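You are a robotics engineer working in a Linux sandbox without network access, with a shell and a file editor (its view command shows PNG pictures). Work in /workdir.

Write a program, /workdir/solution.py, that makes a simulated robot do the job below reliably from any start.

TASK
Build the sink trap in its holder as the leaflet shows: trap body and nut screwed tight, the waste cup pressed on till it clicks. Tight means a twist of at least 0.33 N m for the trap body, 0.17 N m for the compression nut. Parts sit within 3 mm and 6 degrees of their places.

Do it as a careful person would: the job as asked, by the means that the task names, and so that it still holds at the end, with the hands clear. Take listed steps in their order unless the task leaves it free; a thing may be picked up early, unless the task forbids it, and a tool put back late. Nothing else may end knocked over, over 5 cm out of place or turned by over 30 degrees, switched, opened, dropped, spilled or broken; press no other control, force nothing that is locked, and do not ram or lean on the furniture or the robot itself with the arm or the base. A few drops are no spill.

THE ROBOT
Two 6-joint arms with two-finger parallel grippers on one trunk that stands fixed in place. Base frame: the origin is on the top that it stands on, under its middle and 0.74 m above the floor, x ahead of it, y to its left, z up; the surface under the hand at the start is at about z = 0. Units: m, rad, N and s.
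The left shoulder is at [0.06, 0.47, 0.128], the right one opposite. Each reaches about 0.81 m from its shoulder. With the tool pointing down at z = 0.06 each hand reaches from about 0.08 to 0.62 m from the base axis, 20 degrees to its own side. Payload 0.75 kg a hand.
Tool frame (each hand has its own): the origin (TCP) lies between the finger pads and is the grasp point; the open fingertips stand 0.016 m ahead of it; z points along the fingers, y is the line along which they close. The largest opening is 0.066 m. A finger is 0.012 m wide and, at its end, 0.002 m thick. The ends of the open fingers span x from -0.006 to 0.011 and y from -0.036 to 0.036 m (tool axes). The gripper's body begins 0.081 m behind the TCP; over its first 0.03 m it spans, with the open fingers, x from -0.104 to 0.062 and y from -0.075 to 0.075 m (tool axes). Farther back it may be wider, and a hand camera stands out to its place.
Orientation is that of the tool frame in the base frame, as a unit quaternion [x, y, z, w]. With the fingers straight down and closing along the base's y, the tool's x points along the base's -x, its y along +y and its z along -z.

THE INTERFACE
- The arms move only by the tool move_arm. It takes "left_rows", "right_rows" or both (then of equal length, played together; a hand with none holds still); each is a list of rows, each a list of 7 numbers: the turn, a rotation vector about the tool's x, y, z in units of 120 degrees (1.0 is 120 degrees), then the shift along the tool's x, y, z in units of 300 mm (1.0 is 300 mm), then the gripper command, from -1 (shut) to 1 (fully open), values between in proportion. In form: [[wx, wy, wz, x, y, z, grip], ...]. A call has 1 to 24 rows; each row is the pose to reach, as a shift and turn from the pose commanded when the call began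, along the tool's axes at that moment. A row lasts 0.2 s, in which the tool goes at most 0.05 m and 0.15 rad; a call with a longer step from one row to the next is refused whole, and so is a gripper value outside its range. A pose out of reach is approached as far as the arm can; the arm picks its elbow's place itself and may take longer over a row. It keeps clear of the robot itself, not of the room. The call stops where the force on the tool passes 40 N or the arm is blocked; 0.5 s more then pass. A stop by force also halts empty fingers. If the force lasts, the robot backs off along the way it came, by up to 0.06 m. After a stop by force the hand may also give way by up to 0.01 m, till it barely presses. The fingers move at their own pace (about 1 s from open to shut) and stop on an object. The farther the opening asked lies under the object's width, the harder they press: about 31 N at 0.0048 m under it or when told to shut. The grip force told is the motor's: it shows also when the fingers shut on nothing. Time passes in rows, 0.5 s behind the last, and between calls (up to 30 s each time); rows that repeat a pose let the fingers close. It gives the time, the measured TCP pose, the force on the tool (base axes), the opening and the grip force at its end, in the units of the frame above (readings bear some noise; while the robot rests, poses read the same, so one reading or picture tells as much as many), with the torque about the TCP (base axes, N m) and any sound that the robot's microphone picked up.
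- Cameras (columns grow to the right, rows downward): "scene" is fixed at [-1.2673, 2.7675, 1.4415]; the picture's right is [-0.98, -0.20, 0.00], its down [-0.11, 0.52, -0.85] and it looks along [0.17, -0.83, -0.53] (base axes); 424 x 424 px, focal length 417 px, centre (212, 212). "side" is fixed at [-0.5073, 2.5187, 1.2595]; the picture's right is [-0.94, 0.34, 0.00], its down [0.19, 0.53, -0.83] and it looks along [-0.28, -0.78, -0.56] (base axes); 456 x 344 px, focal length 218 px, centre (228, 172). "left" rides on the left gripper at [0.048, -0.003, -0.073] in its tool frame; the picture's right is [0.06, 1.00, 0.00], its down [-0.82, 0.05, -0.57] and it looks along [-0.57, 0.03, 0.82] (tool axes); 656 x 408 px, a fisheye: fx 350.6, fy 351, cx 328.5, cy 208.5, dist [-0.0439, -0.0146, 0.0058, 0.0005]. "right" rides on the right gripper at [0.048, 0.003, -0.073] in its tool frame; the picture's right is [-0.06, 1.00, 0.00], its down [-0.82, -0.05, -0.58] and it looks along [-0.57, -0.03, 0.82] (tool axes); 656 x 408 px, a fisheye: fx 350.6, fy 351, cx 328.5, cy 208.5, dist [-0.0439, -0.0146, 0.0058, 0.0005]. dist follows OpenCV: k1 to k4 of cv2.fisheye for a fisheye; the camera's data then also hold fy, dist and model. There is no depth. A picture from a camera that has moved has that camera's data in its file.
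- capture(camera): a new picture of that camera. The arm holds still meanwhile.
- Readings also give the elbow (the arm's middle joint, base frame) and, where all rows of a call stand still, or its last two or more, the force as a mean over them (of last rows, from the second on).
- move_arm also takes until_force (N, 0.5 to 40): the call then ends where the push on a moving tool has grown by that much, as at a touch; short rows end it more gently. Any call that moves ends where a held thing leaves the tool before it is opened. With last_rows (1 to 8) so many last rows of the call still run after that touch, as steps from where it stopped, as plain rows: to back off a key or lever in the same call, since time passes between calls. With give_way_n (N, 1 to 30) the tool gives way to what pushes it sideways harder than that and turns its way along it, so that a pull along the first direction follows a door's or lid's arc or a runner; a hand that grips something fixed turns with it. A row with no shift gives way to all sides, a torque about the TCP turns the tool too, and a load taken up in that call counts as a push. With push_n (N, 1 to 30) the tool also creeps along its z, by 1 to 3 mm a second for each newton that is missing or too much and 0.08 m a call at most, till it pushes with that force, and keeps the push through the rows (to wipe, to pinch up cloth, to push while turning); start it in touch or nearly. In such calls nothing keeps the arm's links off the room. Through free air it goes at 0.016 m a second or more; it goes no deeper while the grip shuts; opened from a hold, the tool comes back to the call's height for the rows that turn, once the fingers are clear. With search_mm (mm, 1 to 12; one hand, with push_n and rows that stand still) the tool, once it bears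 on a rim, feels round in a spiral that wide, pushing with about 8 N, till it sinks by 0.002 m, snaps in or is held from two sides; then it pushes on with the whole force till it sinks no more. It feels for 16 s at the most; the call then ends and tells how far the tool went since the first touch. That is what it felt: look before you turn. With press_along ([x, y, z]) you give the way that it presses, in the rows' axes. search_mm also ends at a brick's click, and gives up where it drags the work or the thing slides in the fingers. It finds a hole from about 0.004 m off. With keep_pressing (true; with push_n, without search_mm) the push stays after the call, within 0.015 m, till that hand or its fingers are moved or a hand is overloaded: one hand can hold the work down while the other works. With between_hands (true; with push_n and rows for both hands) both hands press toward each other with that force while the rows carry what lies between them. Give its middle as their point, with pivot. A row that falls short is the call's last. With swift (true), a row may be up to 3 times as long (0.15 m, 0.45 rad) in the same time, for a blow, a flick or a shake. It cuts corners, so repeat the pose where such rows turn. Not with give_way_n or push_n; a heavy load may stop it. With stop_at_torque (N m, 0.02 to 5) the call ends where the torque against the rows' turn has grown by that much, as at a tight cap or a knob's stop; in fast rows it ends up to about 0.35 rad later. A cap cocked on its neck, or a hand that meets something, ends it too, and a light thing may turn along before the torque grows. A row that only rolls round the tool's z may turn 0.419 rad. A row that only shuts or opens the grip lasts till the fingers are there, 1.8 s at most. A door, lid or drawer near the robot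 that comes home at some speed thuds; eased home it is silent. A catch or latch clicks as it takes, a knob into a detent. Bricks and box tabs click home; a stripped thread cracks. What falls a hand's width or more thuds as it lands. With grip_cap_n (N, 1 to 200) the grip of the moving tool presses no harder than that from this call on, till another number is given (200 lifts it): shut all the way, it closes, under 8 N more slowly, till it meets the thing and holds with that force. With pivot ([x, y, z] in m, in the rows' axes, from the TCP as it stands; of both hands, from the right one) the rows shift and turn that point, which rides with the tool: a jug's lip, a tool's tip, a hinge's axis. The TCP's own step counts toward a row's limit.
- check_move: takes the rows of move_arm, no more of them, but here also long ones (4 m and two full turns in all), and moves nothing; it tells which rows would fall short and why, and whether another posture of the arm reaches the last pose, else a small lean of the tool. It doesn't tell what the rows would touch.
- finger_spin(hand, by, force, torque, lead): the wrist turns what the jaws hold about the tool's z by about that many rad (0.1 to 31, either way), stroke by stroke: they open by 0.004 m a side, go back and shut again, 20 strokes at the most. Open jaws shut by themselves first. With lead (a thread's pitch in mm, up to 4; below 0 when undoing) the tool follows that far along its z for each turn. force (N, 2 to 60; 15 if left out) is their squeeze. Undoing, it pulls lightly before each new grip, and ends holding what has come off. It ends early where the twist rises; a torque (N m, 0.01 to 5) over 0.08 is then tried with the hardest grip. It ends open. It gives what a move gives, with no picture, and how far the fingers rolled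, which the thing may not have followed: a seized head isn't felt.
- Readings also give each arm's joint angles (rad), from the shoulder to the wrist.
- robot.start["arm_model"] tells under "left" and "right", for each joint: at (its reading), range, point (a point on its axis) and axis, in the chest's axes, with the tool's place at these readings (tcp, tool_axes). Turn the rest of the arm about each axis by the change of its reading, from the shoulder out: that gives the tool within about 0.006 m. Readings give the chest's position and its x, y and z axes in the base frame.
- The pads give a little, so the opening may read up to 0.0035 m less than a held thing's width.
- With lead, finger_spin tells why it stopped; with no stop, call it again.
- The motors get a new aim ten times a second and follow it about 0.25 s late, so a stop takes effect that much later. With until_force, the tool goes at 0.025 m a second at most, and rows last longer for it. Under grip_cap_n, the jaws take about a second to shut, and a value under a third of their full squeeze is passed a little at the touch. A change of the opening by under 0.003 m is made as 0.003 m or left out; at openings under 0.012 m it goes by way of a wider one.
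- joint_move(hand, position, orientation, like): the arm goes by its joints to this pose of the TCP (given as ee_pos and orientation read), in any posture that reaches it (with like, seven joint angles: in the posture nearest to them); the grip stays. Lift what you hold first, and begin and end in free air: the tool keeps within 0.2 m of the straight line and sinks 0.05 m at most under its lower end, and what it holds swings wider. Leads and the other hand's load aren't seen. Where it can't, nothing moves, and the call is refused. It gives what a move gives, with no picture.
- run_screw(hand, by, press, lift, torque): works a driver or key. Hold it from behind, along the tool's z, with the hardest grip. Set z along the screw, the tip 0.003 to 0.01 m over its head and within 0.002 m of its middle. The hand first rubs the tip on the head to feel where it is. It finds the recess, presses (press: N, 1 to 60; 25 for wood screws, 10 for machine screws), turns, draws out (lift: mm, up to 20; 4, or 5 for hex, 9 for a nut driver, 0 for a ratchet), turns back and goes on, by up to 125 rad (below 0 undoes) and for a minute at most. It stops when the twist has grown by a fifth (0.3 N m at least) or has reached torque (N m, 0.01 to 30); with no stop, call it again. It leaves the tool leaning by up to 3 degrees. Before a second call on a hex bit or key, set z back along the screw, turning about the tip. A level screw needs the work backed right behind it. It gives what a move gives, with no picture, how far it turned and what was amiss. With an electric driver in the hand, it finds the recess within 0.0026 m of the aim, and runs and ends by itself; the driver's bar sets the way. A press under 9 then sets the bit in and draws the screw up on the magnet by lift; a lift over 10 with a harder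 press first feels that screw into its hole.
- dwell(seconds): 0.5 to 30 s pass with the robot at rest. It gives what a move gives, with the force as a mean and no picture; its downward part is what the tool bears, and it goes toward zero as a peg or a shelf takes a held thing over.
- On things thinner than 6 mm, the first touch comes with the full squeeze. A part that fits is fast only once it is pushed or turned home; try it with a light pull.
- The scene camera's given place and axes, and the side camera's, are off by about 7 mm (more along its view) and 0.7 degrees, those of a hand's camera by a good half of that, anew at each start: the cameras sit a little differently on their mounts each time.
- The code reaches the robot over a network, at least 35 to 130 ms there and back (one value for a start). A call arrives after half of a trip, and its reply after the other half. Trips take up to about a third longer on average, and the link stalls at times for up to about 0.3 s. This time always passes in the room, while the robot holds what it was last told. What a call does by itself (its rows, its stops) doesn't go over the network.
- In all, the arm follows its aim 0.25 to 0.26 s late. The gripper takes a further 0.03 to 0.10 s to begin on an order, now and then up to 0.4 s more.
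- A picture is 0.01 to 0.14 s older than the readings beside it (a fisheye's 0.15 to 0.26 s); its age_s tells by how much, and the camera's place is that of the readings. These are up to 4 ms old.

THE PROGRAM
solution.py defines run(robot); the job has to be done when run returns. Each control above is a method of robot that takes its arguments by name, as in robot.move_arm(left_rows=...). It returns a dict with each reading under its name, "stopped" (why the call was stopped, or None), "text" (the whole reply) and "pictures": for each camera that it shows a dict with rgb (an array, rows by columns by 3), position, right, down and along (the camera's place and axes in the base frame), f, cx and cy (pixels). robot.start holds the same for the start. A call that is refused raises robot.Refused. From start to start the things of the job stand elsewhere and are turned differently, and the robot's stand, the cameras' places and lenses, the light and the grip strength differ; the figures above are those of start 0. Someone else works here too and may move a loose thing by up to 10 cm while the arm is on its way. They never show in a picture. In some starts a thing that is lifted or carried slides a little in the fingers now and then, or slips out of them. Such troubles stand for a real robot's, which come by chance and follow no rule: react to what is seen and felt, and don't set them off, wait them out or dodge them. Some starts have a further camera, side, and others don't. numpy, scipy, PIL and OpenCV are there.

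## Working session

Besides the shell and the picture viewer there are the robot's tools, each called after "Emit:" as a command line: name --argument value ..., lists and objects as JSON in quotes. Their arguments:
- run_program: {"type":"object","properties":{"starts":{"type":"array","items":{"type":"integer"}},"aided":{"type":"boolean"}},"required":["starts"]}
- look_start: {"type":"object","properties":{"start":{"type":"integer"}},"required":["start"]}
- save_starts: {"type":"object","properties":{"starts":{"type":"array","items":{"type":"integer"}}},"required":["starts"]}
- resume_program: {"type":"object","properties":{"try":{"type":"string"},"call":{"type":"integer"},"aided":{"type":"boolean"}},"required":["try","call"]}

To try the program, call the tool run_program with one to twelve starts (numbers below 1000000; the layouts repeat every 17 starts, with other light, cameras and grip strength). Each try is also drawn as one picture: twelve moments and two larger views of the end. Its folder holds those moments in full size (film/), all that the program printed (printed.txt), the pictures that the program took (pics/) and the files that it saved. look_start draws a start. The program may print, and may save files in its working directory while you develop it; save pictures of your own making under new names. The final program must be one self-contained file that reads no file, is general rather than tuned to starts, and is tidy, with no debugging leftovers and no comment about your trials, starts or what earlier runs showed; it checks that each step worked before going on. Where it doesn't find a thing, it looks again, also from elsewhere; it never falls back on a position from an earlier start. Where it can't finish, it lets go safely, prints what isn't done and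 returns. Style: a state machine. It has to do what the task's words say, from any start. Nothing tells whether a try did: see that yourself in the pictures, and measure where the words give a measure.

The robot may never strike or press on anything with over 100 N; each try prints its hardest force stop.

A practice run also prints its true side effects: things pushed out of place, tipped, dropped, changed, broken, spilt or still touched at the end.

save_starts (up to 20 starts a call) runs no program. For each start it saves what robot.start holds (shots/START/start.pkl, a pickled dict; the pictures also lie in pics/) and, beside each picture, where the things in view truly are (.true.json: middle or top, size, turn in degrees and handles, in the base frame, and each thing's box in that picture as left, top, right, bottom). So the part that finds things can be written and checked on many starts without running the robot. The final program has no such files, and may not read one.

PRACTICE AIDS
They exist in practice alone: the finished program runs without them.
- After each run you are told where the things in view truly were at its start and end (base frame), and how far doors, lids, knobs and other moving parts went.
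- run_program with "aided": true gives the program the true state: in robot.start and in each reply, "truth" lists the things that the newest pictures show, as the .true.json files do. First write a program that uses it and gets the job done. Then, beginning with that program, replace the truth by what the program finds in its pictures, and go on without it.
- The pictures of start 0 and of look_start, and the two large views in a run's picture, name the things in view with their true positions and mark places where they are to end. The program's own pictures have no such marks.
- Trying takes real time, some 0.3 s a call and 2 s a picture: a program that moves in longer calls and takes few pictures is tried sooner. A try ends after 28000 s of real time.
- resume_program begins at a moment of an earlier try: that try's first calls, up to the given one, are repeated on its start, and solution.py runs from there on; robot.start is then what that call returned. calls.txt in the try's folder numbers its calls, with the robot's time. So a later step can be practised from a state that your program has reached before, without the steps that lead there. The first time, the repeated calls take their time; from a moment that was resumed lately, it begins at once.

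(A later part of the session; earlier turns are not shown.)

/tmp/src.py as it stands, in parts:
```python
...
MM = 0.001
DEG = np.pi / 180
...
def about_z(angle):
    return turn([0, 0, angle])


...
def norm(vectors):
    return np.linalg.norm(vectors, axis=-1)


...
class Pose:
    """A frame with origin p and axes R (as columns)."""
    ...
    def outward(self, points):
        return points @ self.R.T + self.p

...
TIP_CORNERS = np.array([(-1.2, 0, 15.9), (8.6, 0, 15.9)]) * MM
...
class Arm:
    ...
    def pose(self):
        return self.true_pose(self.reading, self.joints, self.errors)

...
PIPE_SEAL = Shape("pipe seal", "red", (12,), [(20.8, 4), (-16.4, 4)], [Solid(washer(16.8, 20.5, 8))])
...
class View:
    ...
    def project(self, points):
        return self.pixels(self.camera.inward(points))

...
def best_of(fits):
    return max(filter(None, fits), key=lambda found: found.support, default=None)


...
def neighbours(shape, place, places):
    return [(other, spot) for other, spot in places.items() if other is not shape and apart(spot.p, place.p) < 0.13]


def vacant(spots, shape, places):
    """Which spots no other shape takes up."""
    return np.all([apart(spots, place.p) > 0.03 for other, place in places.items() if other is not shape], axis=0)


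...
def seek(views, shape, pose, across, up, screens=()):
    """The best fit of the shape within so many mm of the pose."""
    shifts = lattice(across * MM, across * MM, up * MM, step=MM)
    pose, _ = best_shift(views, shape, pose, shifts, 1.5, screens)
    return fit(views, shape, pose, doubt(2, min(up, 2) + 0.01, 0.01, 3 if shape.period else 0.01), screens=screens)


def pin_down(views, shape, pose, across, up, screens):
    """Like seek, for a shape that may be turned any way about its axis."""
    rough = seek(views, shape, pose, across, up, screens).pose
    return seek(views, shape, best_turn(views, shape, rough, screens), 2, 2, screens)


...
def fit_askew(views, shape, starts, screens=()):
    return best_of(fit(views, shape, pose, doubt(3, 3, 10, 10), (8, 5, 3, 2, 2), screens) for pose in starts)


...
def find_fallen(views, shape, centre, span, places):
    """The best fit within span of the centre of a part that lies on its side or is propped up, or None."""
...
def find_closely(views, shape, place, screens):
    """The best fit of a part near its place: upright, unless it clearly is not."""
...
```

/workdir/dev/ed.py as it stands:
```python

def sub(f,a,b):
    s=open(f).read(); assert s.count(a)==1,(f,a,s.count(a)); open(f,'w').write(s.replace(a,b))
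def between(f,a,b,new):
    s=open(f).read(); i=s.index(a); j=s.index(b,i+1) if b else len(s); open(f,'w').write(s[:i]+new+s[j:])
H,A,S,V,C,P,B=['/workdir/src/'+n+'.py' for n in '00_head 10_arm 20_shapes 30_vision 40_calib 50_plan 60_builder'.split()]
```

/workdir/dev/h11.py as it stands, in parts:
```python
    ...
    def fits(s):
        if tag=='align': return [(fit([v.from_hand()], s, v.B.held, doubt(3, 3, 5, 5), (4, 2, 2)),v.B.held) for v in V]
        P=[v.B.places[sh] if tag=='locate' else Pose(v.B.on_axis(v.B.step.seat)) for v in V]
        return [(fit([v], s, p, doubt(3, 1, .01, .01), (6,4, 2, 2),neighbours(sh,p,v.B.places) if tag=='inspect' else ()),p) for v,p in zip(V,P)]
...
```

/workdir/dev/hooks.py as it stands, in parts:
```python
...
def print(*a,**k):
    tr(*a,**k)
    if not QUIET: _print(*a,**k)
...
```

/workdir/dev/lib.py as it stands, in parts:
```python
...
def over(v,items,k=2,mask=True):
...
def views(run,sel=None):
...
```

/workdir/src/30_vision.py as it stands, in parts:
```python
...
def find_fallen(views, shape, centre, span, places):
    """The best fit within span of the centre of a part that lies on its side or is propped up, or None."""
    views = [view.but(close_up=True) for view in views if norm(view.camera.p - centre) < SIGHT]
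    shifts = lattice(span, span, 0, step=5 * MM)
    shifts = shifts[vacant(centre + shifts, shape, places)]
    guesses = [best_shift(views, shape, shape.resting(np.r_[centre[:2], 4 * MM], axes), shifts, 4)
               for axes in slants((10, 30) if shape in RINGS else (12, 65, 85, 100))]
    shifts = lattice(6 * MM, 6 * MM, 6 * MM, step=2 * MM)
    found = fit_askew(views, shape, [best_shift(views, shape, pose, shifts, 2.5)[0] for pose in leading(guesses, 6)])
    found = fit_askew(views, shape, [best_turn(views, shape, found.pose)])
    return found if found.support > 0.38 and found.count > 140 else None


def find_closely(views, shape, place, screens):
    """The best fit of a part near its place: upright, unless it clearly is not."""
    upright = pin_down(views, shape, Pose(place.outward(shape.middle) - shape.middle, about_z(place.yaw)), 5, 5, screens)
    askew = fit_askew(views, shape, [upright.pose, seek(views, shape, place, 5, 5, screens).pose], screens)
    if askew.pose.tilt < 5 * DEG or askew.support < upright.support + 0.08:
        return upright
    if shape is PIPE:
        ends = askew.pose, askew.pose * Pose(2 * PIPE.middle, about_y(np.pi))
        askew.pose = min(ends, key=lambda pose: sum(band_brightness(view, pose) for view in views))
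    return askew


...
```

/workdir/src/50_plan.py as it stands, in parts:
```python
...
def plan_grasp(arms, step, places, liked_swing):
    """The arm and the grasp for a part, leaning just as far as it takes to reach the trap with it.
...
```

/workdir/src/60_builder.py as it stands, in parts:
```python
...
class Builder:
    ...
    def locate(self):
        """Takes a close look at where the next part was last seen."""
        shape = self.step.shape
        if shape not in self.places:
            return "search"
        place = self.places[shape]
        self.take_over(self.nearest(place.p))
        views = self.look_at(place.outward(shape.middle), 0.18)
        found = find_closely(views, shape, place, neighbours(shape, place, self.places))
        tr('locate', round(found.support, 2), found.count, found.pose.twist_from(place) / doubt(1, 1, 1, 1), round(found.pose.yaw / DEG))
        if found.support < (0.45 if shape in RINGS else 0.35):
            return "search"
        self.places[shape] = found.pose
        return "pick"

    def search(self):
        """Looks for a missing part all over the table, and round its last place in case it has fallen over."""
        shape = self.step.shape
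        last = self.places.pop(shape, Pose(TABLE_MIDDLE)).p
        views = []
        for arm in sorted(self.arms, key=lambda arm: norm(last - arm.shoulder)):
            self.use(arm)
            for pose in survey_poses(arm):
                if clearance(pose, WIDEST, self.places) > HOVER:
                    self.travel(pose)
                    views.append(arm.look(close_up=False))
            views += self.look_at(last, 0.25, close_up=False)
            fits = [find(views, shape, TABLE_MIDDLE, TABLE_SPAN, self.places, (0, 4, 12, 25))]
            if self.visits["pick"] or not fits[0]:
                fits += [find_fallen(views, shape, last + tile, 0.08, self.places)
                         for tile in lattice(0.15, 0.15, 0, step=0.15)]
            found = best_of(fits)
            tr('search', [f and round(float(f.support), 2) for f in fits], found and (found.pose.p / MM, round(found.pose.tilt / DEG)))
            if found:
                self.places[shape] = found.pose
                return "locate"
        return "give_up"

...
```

```bash
cd /workdir; ./c.sh 062 '.' 'tighten|[0-9]+/|-[0-9]+/|stroke|axis|straddle|target' | sed 's/None, //g; s/array//g' | cut -c1-1500
```

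```text
##### 062_start153
[0] LOC392 locate .59 374 [8.8 -2.8 3.5 -0 -0 35.3] 35 PIC401 pick left lean 10 .68 171 [.4 -.4 -0] h.68 CAR426 ALI428 h.65 INS431 twist 5 .2 h.7 miss [.6 1.1 .3] 0 REL457 INS470 inspect .69 328 [0 -0 -.4] 38
[1] LOC474 locate .56 169 [7.7 -2.3 5 -0 -0 -0] 0 PIC478 pick left lean 0 .67 60 [-.6 .1 0] h.83 CAR497 ALI499 h.8 INS500 held .0119 .31 [-3.1 .9 2.7 -.7 -1.3 -.2] miss [1.2 -0 1.9] 0 REL528 INS541 inspect .42 77 [.6 -.6 -.3] 36
[2] LOC545 locate .82 272 [7.8 -2.2 9.6 2.1 -11.2 0] 0 PIC550 pick left lean 11 .82 125 [.2 -.3 -0] h.96 CAR569 ALI571 h.82 CEN572 h.86 miss [-0 .6 -2.1] 1.1 2.0 REL589 INS601 inspect .77 156 [.5 .5 -.8] -42 hung .75 1
[3] LOC605 locate .21 595 [1.8 -3.3 -7.7 -0 0 -19] -19 SEA609 search [.5] (([269.13, 389.84,   3.48]), 0) LOC628 locate .52 652 [.1 0 -.1 0 0 -.3] 144 PIC633 pick left lean 0 .58 248 [.2 -.2 0] h.5 CAR653 ALI655 h.51 INS660 h.51 miss [.6 .6 .5] 0 REL675 INS687 inspect .58 536 [-0 0 6.1] 111 SCR691 #760 move_arm: stopped in row 16 (left hand): the torque grew by the amount asked INS773 inspect .58 488 [-0 0 -.5] -74 TIG777 hard 33.1 .0571 [.5 .5 -1.4] turned [1.5 .9 -1.4 -8.1] .0571 [3.3 -5.4 8.3] INS831 inspect .57 479 [0 0 -.2] -80
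[4] LOC835 locate .12 223 [-2.4 -1.3 -4.4 0 0 -0] 0 SEA844 search [.64, None] (([ 354.73, -158.54,   19.  ]), 89) LOC861 locate .64 236 [.2 0 -.3 -.5 -.4 -0] -37 PIC865 pick right lean 25 .63 119 [.2 -.2 0] held .0313 .31 [-.8 -3.8 .1 1 -.1 4.9] CAR891 REG891 putdown [422.2 -168.8 19.9] held .0313 .5 [-.5 -4.3 -.1 1.6 .1 5.8] LOC911 locate .69 201 [1.6 -.9 -1.1 -10.3 4.7 -.1] -117 PIC915 pick right lean 30 .62 99 [-.1 -.4 0] held .0306 .79 [.4 2.2 -1.5 -.6 .9 1.3] CAR939 REG939 putdown [389.4 -152.8 3.9] h.75 LOC955 locate .55 236 [-2.2 -.2 -0 -0 -0 0] 57 PIC959 pick right lean 25 .64 118 [-.6 -0 0] h.63 CAR981 ALI983 h.63 INS994 h.63 miss [-1.3 -1.1 .6] 1 REL1010 INS1019 inspect .65 173 [0 0 -.5] 130
[5] LOC1023 locate .04 184 [-3.4 4.2 -4.8 -0 -0 -0] 0 SEA1027 search [.5] (([ 312.62, -162.72,   11.57]), 0) LOC1044 locate .38 185 [-.2 .7 .8 9.9 4.1 1.3] 2 SEA1048 search [.5] (([ 312.59, -162.93,   12.02]), 0) LOC1065 locate .37 184 [-0 .8 .5 9.4 3.8 -2.6] -2 SEA1069 search [.5] (([ 312.55, -162.85,   11.87]), 0) LOC1086 locate .36 182 [-0 .4 1.2 7.4 3.6 -3] -3 SEA1090 search [.5] (([ 312.58, -163.03,   12.02]), 0) LOC1107 locate .37 185 [.1 .9 .8 8.5 3.9 1.4] 2 SEA1111 search [.5] (([ 312.55, -162.97,   11.99]), 0) LOC1128 locate .37 184 [0 1 .3 9.5 3.8 -2.7] -2 SEA1132 search [.5] (([ 312.62, -163.06,   12.06]), 0) LOC1149 locate .36 185 [-.2 .7 .7 8.2 3.4 2] 2 SEA1153 search [.5] (([ 312.63, -163.05,   11.86]), 0) LOC1170 locate .36 184 [-.3 .5 1.2 7.8 4 -3] -3 SEA1174 search [.5] (([ 312.52, -162.9 ,   11.92]), 0) GIV1191 Not done: pipe seal, thrust ring, compression nut, waste cup, strainer basket
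```

```bash
cd /workdir/dev; cat > d6.py <<'EOF'
from lib import *
np.set_printoptions(precision=2,suppress=True,linewidth=200)
vs=views('062',lambda d:1044<d['n']<=1048); B=vs[0].B; sh=PIPE_SEAL; pl=B.places[sh]; print(vs[0].T[sh.name])
f=find_closely(vs,sh,pl,[]); print(f.support,f.pose.tilt/DEG)
g=find_fallen(vs,sh,pl.p,.01,B.places); print(g.support,g.pose.tilt/DEG)
ims=[over(v,[(sh,p.pose)],k=3,mask=False)[450:800,810:1160] for p in (f,g) for v in vs]
cv2.imwrite('/tmp/a.png',np.hstack(ims)[...,::-1])
EOF
python3 d6.py
```

```text
{'name': 'pipe seal', 'centre': [0.308, -0.16, 0.015], 'size': [0.041, 0.041, 0.008], 'yaw': -86.0, 'tilt': 21, 'foot_top_z': [0.003, 0.028]}
0.37794175637957594 10.7299701865782
0.7678473699999845 21.37325555388296
```

View /tmp/a.png

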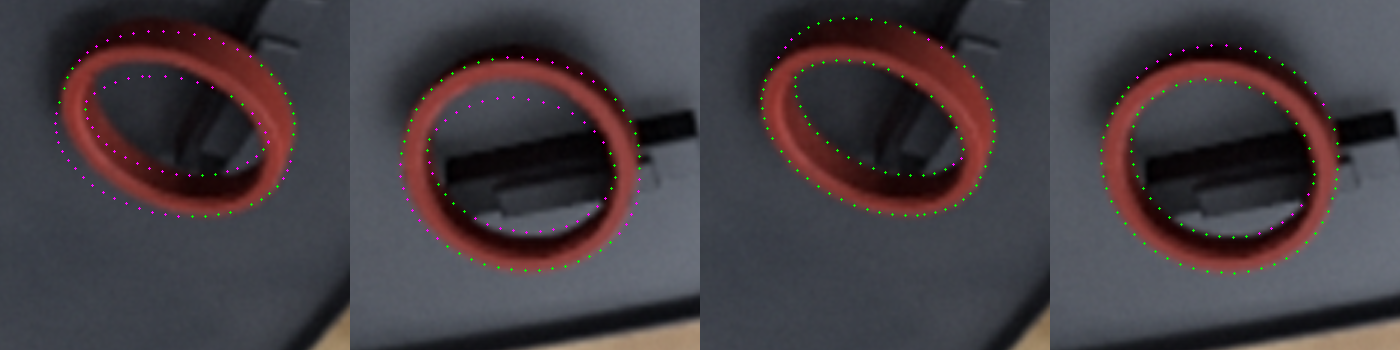

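```bash
cd /workdir/dev; cat > e2.py <<'EOF'
from ed import *
between(V,'''def find_closely(''','''    if askew.pose.tilt < 5''','''def find_closely(views, shape, places):
    """The best fit of a part near its place: upright, unless it clearly is not."""
    place = places[shape]
    middle, screens = place.outward(shape.middle), neighbours(shape, place, places)
    upright = pin_down(views, shape, Pose(middle - shape.middle, about_z(place.yaw)), 5, 5, screens)
    askew = best_of([fit_askew(views, shape, [seek(views, shape, place, 5, 5, screens).pose], screens),
                     find_fallen(views, shape, middle, 0.015, places)])
''')
sub(V,'''    shifts = shifts[vacant(centre + shifts, shape, places)]
    guesses''','''    shifts = shifts[vacant(centre + shifts, shape, places) | (norm(shifts) == 0)]
    guesses''')
sub(B,'find_closely(views, shape, place, neighbours(shape, place, self.places))','find_closely(views, shape, self.places)')
sub(B,'if self.visits["pick"] or not fits[0]:','if not fits[0] or self.visits["pick"] or self.visits["search"] > 1:')
EOF
python3 e2.py; cd ..; ./mk.py from=062:1023_5locate stop=7locate
```

```text
resume /workdir/runs/062_start153/ck/1023_5locate.pkl
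```

Emit:
resume_program --try "062_start153" --call 1023 --aided true

```text
start 153: the program ran to its end; ended at 1478 s after 190 calls; force stops 0; side effects: none; picture: runs/063_start153/film.png
truly, at the start (base frame, m): trap holder middle [0.346, 0.06, 0.02], turned 132.0 degrees; trap bowl middle [0.364, 0.399, 0.035], turned -82.0 degrees; sediment catcher middle [0.382, 0.281, 0.034], turned -82.0 degrees; bowl seal middle [0.298, 0.268, 0.015], turned -82.0 degrees; inlet pipe middle [0.385, -0.15, 0.041], turned -90.0 degrees; pipe seal middle [0.3, -0.15, 0.016], turned -90.0 degrees; thrust ring middle [0.22, -0.15, 0.015], turned -90.0 degrees; strainer basket middle [0.307, -0.26, 0.02], turned -90.0 degrees; trap body middle [0.249, 0.405, 0.038], turned 146.0 degrees; compression nut middle [0.23, -0.26, 0.018], turned -90.0 degrees; waste cup middle [0.385, -0.26, 0.024], turned -90.0 degrees; black parts tray middle [0.305, -0.215, 0.008], turned -90.0 degrees; grey parts tray middle [0.299, 0.329, 0.008], turned -82.0 degrees; sink trap leaflet middle [0.598, 0.106, 0.133], turned -94.0 degrees
truly, at the end (base frame, m): trap holder middle [0.346, 0.06, 0.02], turned 132.0 degrees; trap bowl middle [0.346, 0.06, 0.056], turned -111.0 degrees; sediment catcher middle [0.346, 0.06, 0.071], turned -47.0 degrees; bowl seal middle [0.346, 0.06, 0.073], turned -136.0 degrees; thrust ring middle [0.22, -0.157, 0.014], turned -82.0 degrees; strainer basket middle [0.308, -0.268, 0.02], turned -88.0 degrees; trap body middle [0.347, 0.05, 0.11], turned -79.0 degrees; compression nut middle [0.204, -0.292, 0.018], turned -90.0 degrees; waste cup middle [0.37, -0.263, 0.024], turned -88.0 degrees; grey parts tray middle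 [0.299, 0.329, 0.008], turned -82.0 degrees; yellow t-shirt middle [0.398, -0.526, 0.036], its own corners (two of the hem, then the upper outer ends) [[0.362, -0.47, 0.006], [0.377, -0.509, 0.006], [0.348, -0.604, 0.009], [0.491, -0.488, 0.005]], the middle of its top edge [0.443, -0.605, 0.013], 25% lying open; black parts tray middle [0.305, -0.215, 0.008], turned -90.0 degrees; washing basket middle [0.41, -0.518, 0.038], turned 180.0 degrees; sink trap leaflet middle [0.598, 0.106, 0.133], turned -94.0 degrees
truly, parts that move: mailer front wall turns from 90 (shut) to 0 (open) degrees: 0 at the start, 0 to 0 on the way, 0 at the end
END 6give_up 1213
```

```bash
cd /workdir; cat > k.sh <<'EOF'
#!/bin/bash
/workdir/c.sh $1 "${2:-.}" 'tighten|[0-9]+/|-[0-9]+/|stroke|axis|straddle|target|hard|turned|#.*torque' | sed 's/None, //g; s/array//g; s/np.float64//g' | cut -c1-${3:-1300}
EOF
chmod +x k.sh; ./k.sh 063; ./mk.py from=044_start144:333_3recover stop=3screw
```

```text
##### 063_start153
[5] LOC1023 locate .77 187 [8.6 4.3 10.5 13.6 18.9 -79] -80 PIC1027 pick right lean 30 .79 92 [-0 -.5 0] h.83 CAR1044 ALI1046 h.74 CEN1047 h.8 miss [.2 -.1 -1.9] 1.1 -1.5 REL1062 INS1072 inspect .62 117 [.9 -.1 -.7] -25
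[6] LOC1076 locate .62 188 [-2.8 2.1 10.2 14.4 21.2 -114.8] -118 PIC1080 pick right lean 34 .73 95 [.3 -.1 -0] thrust ring, pick: the fingers met something REC1090 LOC1093 locate .59 190 [-.1 0 .1 -.1 .2 -.2] -118 PIC1097 pick right lean 34 .77 93 [-.1 -.2 -0] thrust ring, pick: the fingers met something REC1107 LOC1110 locate .56 191 [.1 .4 -0 .3 .3 -1.1] -119 PIC1114 pick right lean 34 .75 93 [.1 -.2 0] thrust ring, pick: the fingers met something REC1124 LOC1127 locate .6 187 [-.1 .1 -.2 -0 -.1 -.8] -120 PIC1131 pick right lean 34 .76 93 [.5 .1 0] thrust ring, pick: the fingers met something REC1140 LOC1143 locate .59 191 [-0 .1 -.1 -.8 -14 35.9] -79 PIC1147 pick right lean 34 .73 94 [.7 -.1 0] thrust ring, pick: the fingers met something REC1156 LOC1159 locate .58 189 [0 -.1 .1 .2 .3 -.2] -79 PIC1163 pick right lean 34 .72 92 [.3 -.3 0] thrust ring, pick: the fingers met something REC1173 LOC1176 locate .6 190 [0 0 .5 -.1 .4 -1.2] -81 PIC1180 pick right lean 34 .72 94 [.3 -.1 -0] thrust ring, pick: the fingers met something REC1190 LOC1193 locate .61 190 [.2 .3 -.5 .1 -.8 1.3] -79 PIC1197 pick right lean 34 .74 93 [.6 -.1 0] thrust ring, pick: the fingers met something REC1206 GIV1209 Not done: thrust ring, compression nut, waste cup, strainer basket
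resume /workdir/runs/044_start144/ck/333_3recover.pkl
```

Emit:
resume_program --try "044_start144" --call 333 --aided true

```text
start 144: the program ran to its end; ended at 601 s after 135 calls; force stops 0; side effects: none; picture: runs/064_start144/film.png
truly, at the start (base frame, m): trap holder middle [0.354, -0.003, 0.02], turned -171.0 degrees; trap bowl middle [0.411, 0.312, 0.035], turned -93.0 degrees; sediment catcher middle [0.405, 0.192, 0.034], turned -93.0 degrees; bowl seal middle [0.32, 0.197, 0.015], turned -93.0 degrees; inlet pipe middle [0.377, -0.213, 0.041], turned -96.0 degrees; pipe seal middle [0.292, -0.203, 0.016], turned -96.0 degrees; thrust ring middle [0.213, -0.194, 0.015], turned -96.0 degrees; strainer basket middle [0.287, -0.313, 0.02], turned -96.0 degrees; trap body middle [0.279, 0.442, 0.034], turned 172.0 degrees; compression nut middle [0.21, -0.305, 0.018], turned -96.0 degrees; waste cup middle [0.364, -0.322, 0.024], turned -96.0 degrees; black parts tray middle [0.29, -0.268, 0.008], turned -96.0 degrees; grey parts tray middle [0.333, 0.256, 0.008], turned -93.0 degrees; sink trap leaflet middle [0.592, 0.021, 0.133], turned -89.0 degrees
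truly, at the end (base frame, m): trap holder middle [0.354, -0.003, 0.02], turned -171.0 degrees; trap bowl middle [0.354, -0.003, 0.056], turned -51.0 degrees; bowl seal middle [0.354, -0.004, 0.074], turned -135.0 degrees; inlet pipe middle [0.377, -0.213, 0.041], turned -96.0 degrees; pipe seal middle [0.292, -0.203, 0.016], turned -96.0 degrees; thrust ring middle [0.213, -0.194, 0.015], turned -96.0 degrees; strainer basket middle [0.287, -0.313, 0.02], turned -96.0 degrees; trap body middle [0.363, 0.0, 0.116], turned 14.0 degrees; compression nut middle [0.21, -0.305, 0.018], turned -96.0 degrees; waste cup middle [0.364, -0.322, 0.024], turned -96.0 degrees; black parts tray middle [0.29, -0.268, 0.008], turned -96.0 degrees; yellow t-shirt middle [0.398, -0.575, 0.036], its own corners (two of the hem, then the upper outer ends) [[0.363, -0.519, 0.006], [0.377, -0.559, 0.006], [0.348, -0.654, 0.009], [0.491, -0.538, 0.005]], the middle of its top edge [0.444, -0.655, 0.013], 25% lying open; washing basket middle [0.41, -0.568, 0.038], turned -180.0 degrees; grey parts tray middle [0.333, 0.256, 0.008], turned -93.0 degrees; sink trap leaflet middle [0.592, 0.021, 0.133], turned -89.0 degrees
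END 3screw 468
```

```bash
cd /workdir; ./k.sh 064 . 2000
```

```text
##### 064_start144
[3] REC333 LOC336 locate .1 583 [2 -4.8 -1 -0 0 -167.9] -168 SEA341 search [.64, None] (([305.48, 413.55,  28.38]), 85) LOC360 locate .57 503 [-.2 .3 .4 1.2 1 0] 122 PIC366 #367 check_move: left hand would fall short: row 1 (row 1: the arm would meet the robot's body; short by .004 m and .052 rad; no clear posture reaches the last pose from here; it does with the tool tu pick left lean 55 .49 294 [-1.2 -.4 -0] h.54 CAR397 REG397 putdown [403.7 194.6 4.5] h.47 LOC414 locate .5 463 [.3 .4 -1.5 0 0 .2] -27 PIC418 pick left lean 10 .47 293 [.3 -.2 0] h.51 CAR439 ALI441 h.46 INS444 h.46 miss [-.4 .3 -.6] 0 REL454 INS464 inspect .46 489 [0 0 5.8] 15 SCR468
```

```bash
cd /workdir/dev; awk '/6pick call 1080/,/6recover/' ../runs/063*/trace.txt | tail -8 | cut -c1-120; cat > d7.py <<'EOF'
from lib import *
np.set_printoptions(precision=2,suppress=True,linewidth=200)
vs=views('063',lambda d:1076<d['n']<=1086); v=vs[-1]; B=v.B; st=B.step; pl=B.places[st.shape]
a,g=plan_grasp(B.arms,st,B.places,0); print('ring',pl.p/MM,pl.R[:,2],'\ngrasp',g.p/MM,g.R[:,1],g.R[:,2])
T=np.vstack([TIP_CORNERS+[0,s*st.opening/2,0] for s in(1,-1)]); print(g.outward(T)/MM)
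ims=[]
for v in vs:
    im=over(v,[(st.shape,pl)],k=2,mask=False)
    for u in v.project(g.outward(T)): cv2.circle(im,tuple((2*u).astype(int).tolist()),3,(255,255,0),-1)
    x,y=(2*v.project(pl.p)).astype(int); ims.append(cv2.copyMakeBorder(im,200,200,200,200,0)[y:y+400,x:x+400])
cv2.imwrite('/tmp/a.png',np.hstack(ims)[...,::-1])
EOF
python3 d7.py
```

```text
      s 1085 [1.8 1.2 9.9] [ 0.4 -0.2 -0.4] [-0.2  0.3  3.2]
      s 1086 [1.1 0.9 4.5] [ 0.1 -0.2 -0. ] [0.9 0.9 4.3]
      s 1087 [0.4 0.  2.3] [ 0.1 -0.2 -0.3] [-0.3  1.   2.4]
      s 1088 [-0.4 -0.1  8.5] [ 0.1 -0.2  0.3] [-0.9  2.8  1.5]
      s 1089 [-0.6  0.3  6.3] [ 0.4 -0.3  0.5] [-1.3 -0.8  8.5]
      s 1090 [-0.4  0.6  6.1] [ 0.3 -0.5  0.5] [ -6.9 -10.9  18.6]
thrust ring, pick: the fingers met something
== 6recover call 1090 t 1319.7
ring [ 224.87 -157.99   10.21] [-0.01 -0.37  0.93] 
grasp [ 222.76 -163.82   24.83] [-0.04  0.93  0.37] [ 0.44  0.35 -0.83]
[[ 229.67 -133.83   21.8 ]
 [ 220.85 -132.61   17.68]
 [ 231.86 -183.12    2.44]
 [ 223.05 -181.9    -1.67]]
```

View /tmp/a.png

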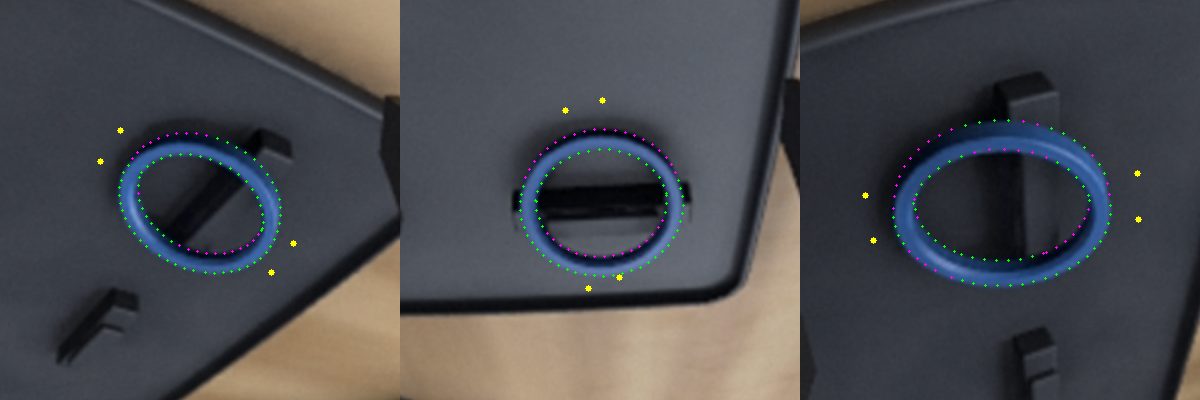

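```bash
cd /workdir && wc -l src/*.py && cat src/50_plan.py
```

```text
  117 src/00_head.py
  282 src/10_arm.py
  157 src/20_shapes.py
  322 src/30_vision.py
  107 src/40_calib.py
  188 src/50_plan.py
  577 src/60_builder.py
 1750 total


# ---------------------------------------------------------------- planning

@dataclass
class Step:
    """One picture of the leaflet.  Lengths are in mm; heights are those of the part's foot over the table."""

    shape: Shape
    onto: Shape         # the part whose rim it has to meet
    entry: float        # the height at which it meets that rim
    rest: float         # the height to which it sinks by its weight
    seat: float         # the height at which it ends
    width: float        # between the fingers
    tips: float         # the fingertips over its foot
    squeeze: float      # N
    wall: float = 0     # the radius at which a ring is pinched
    torque: float = 0   # N m, if it is screwed
    ledge: tuple = ()   # where the fingertips press or turn it home: their gap, and their height over its foot
    press: float = 11   # N, the most with which they bear down then

    @property
    def opening(self):
        return min(WIDEST, (self.width + 12) * MM)


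STEPS = [
    Step(BOWL, HOLDER, entry=39, rest=25, seat=25, width=58, tips=27, squeeze=25),
    Step(CATCHER, BOWL, entry=87, rest=41, seat=41, width=13, tips=47, squeeze=20),
    Step(BOWL_SEAL, BOWL, entry=87, rest=71, seat=71, width=4, tips=1.7, squeeze=15, wall=26.3, ledge=(51, 5)),
    Step(BODY, BOWL, entry=87, rest=82, seat=76, width=41, tips=55, squeeze=25, ledge=(58, 8), torque=0.57),
    Step(PIPE, BODY, entry=144, rest=114, seat=114, width=32, tips=45, squeeze=20),
    Step(PIPE_SEAL, PIPE, entry=187, rest=144, seat=144, width=4, tips=4, squeeze=15, wall=18.4, ledge=(36.5, 8)),
    Step(THRUST_RING, PIPE, entry=187, rest=179, seat=152, width=41, tips=-1, squeeze=15, ledge=(36.5, 5)),
    Step(NUT, PIPE, entry=187, rest=140, seat=134, width=52, tips=7, squeeze=25, ledge=(52, 9), torque=0.45),
    Step(CUP, PIPE, entry=187, rest=174, seat=171, width=58, tips=19, squeeze=25, ledge=(28, 21), press=36),
    Step(STRAINER, CUP, entry=210, rest=192, seat=192, width=13, tips=20, squeeze=20),
]
SURVEY = [(0.27, 0.28, 0, -15), (0.30, 0.40, -60, -15), (0.30, 0.24, 70, -20), (0.24, 0.24, 100, -15),
          (0.28, 0.25, -90, 0), (0.22, 0.10, -20, -10)]     # x, y, yaw and lean of the left hand
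HOVER = 0.02        # how far over a rim a part or the fingertips wait for a last look
STEEP = 37 * DEG    # a lean of the hand, or of a part, beyond which the part is first stood on an open spot
FULL_RANGE = 0.54   # the distance from the shoulder up to which an upright hand works steadily on the trap


def tips_at(point, yaw, lean, aside, width):
    """The hand's pose with the lowest edge of its fingertips at the point, or so far aside of it.

    Fingers that lean far reach on past the point, or else their corners alone would hold a part of that width.
    """
    axes = hand_axes(yaw, lean)
    past = np.sign(lean) * min(width / 5, 8 * MM) * (abs(lean) > STEEP)
    return Pose(point + about_z(yaw) @ [past, 0, 0] - axes @ [max(2 + 8 * np.sin(lean), -2) * MM, aside, 16 * MM], axes)


def clearance(pose, opening, places, but=None, load=np.zeros((0, 3))):
    """The distance of the hand and its load from the parts, the mast and the ground beyond the parts.

    That ground is kept clear of for the leaflet and whatever else stands there.
    """
    hand = pose.outward(HAND_POINTS)
    fingers = FINGER_POINTS + np.sign(FINGER_POINTS) * [0, opening / 2, 0]
    points = np.vstack([hand, pose.outward(fingers), pose.outward(load)])
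    feet = np.array([place.p for place in places.values()] + [[0.33, -0.3, 0]])
    x, y, z = points.T
    gaps = [hand[:, 2] - 0.008,
            np.maximum(feet[:, 0].max() + 0.07 + 0.35 * z - x, z - 0.28),
            np.maximum(y - feet[:, 1].min() + 0.07, z - 0.085),
            np.hypot(x - 0.03, y) - 0.06]
    for shape, place in places.items():
        if shape is not but:
            gaps.append(np.maximum(apart(points, place.p) - shape.radius, z - place.p[2] - shape.height))
    return np.concatenate(gaps).min()


def survey_poses(arm):
    poses = (Pose([x, arm.side * y, 0.2], hand_axes(arm.side * yaw * DEG, lean * DEG)) for x, y, yaw, lean in SURVEY)
    return list(filter(arm.reaches, poses))


def level_spots(places):
    """Where a part can be put down once the spot is free: where parts stand, and before and behind the holder."""
    return ([place.p for shape, place in places.items() if shape not in RINGS + [HOLDER]]
            + [places[HOLDER].p + [way, 0, 0] for way in (-0.14, 0.14)])


def cramp(arm, pose):
    """The cost of a pose near the arm's own foot."""
    return 40 * max(0.035 - arm.leeway(pose), 0)


def plan_way(arm, goal, places, carried, load):
    """The corners of a way up, across and down that is as low as clears everything, bowed round the mast if need be."""
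    def room(pose):
        return min(clearance(pose, arm.opening, places, carried, load), 3 * arm.leeway(pose) + 0.015)

    def lack(pose):
        wanted = min(HOVER, *(free + 0.3 * norm(pose.p - end.p) for end, free in zip(ends, rooms)))
        return max(wanted - 0.005 - room(pose), 0)

    first, last = ends = arm.pose, goal
    rooms, ways = [room(end) for end in ends], []
    for height, bow in product(max(first.p[2], last.p[2]) + np.arange(0, 0.2, 0.02), (0, 8 * DEG)):
        first, last = (next(arm.leanings(end.raised(height - end.p[2])), low) for end, low in zip(ends, (first, last)))
        across = arm.between(first, last)
        middle = across[(len(across) - 1) // 2].swung(arm.side * bow, arm.shoulder)
        ways.append((max(map(lack, arm.between(first, middle) + arm.between(middle, last))), (first, middle, last)))
        if not ways[-1][0]:
            break
    least = min(short for short, _ in ways)
    tr('TIGHTWAY', np.r_[least, rooms] / MM) if least > .003 else 0
    if least > HOVER:
        raise Setback("there is no free way")
    return next(corners for short, corners in ways if short < least + 0.002)


def plan_view(arm, point, distance, swing, places):
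    """A free pose that has the point in view, from as near that distance and side as can be, or None."""
    options = []
    for lean, more, farther in product(range(-30, 50, 5), (0, 25, 50, 75, -20, -45), (0, 0.04, 0.08, 0.14)):
        yaw = arm.bearing(point) + (swing + np.sign(swing) * more) * DEG
        pose = arm.aimed_at(point, distance + farther, yaw, lean * DEG)
        if arm.reaches(pose, 0.003):
            options.append(((abs(lean - 15) + abs(more)) * DEG + 9 * farther + 0.4 * cramp(arm, pose), pose))
    poses = (pose for _, pose in sorted(options, key=lambda option: option[0]))
    return next((pose for pose in poses if clearance(pose, WIDEST, places) > HOVER and arm.confirms(pose)), None)


def plan_grasp(arms, step, places, liked_swing):
    """The arm and the grasp for a part, leaning just as far as it takes to reach the trap with it.

    Where that is cramped or the part has fallen over, another grasp serves to stand it on an open spot first.
    """
    place = places[step.shape]
    site = Pose(place.outward(step.tips * MM * UP), turn(place.tilt * unit(np.cross(UP, place.R[:, 2]))))
    above = np.r_[places[step.onto].p[:2], (step.entry + step.tips) * MM + HOVER + 0.01]
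    least, most, wide = (-90, 90, 180) if place.tilt > STEEP else (-30, 50, 135)
    leans, swings = np.arange(least, most + 1, 5) * DEG, np.arange(-wide, wide + 1, 15) * DEG
    width, options = step.width * MM, []
    for arm, aside in product([arm for arm in arms if arm.side * site.p[1] > -0.1], {step.wall * MM, -step.wall * MM}):
        direct = [lean for lean in leans if arm.reaches(tips_at(above, arm.bearing(above), lean, aside, width), 0.003)]
        for lean, swing in product(leans if direct else [], swings):
            grasp = site * tips_at(np.zeros(3), arm.bearing(site.p) + swing, lean, aside, width)
            if arm.reaches(grasp, 0.01) and arm.reaches(grasp.raised(LAST_DROP)):
                room = clearance(grasp, step.opening, places, step.shape)
                cost = abs(lean) if lean in direct else min(np.abs(direct)) + 0.4 + 0.5 * abs(lean) + 0.4 * lean ** 4
                cost += 0.1 * abs(swing - liked_swing) + max(40 * (0.025 - room), cramp(arm, grasp))
                if step.shape in RINGS:
                    cost += 3 * grasp.R[0, 1] ** 4      # their rests run along x
                else:
                    cost += 3 * abs(grasp.R[2, 1])      # the fingers close level
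                options += [(cost, arm, grasp)] * bool(room > 0)
    for _, arm, grasp in sorted(options, key=lambda option: option[0]):
        if arm.confirms(grasp):
            return arm, grasp
    raise Setback("no free grasp is in reach")


def plan_drag(arms, start, home):
    """Shifts on the way to the holder's first place, and a little nearer, till it is well within an arm's range."""
    shoulders = np.array([arm.shoulder for arm in arms]) * [1, 1, 0]
    inward = unit(unit(shoulders[np.argmin(apart(shoulders, home))] - home) - [1, 0, 0])
    way = (home + 0.035 * inward - start) * [1, 1, 0]
    shifts = np.linspace(0 * way, way, int(norm(way) / 0.005) + 2)[1:]
    return list(takewhile(lambda shift: apart(shoulders, start + shift).min() > FULL_RANGE - 0.018, shifts))


def plan_stroke(arms, point, places, sweeps, yaw=None):
    """The arm, its pose with the fingertips astride the point, and the widest sweep by which it can roll from there.

    Where a yaw is given, the fingers close across it.
    """
    loose = {shape: place for shape, place in places.items() if shape is HOLDER or apart(place.p, point) > 0.02}
    options = []
    for arm in arms:
        bearing = arm.bearing(point)
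        upright = next(arm.leanings(Pose(point + FINGERTIPS + LAST_DROP * UP, hand_axes(bearing, 0))), None)
        for sweep in np.array(sweeps if upright else []) * DEG:
            rolls = np.arange(-90, 91, 30) * DEG - sweep / 2 if yaw is None else wrap(bearing - yaw + np.r_[0, np.pi])
            for roll in rolls:
                poses = [upright * Pose(R=about_z(roll + angle)) for angle in np.linspace(0, sweep, 9)]
                room = min(clearance(pose.raised(-LAST_DROP), WIDEST, loose) for pose in poses)
                if room > -0.015 and all(map(arm.reaches, poses)):
                    cost = norm(point - arm.shoulder) - 20 * upright.tilt - 0.3 * sweep + 0.1 * abs(roll + sweep / 2)
                    options.append((cost - 100 * min(room, 0), arm, poses[0].raised(-LAST_DROP), sweep))
    if not options:
        raise Setback("the trap is out of reach")
    return min(options, key=lambda option: option[0])[1:]
```

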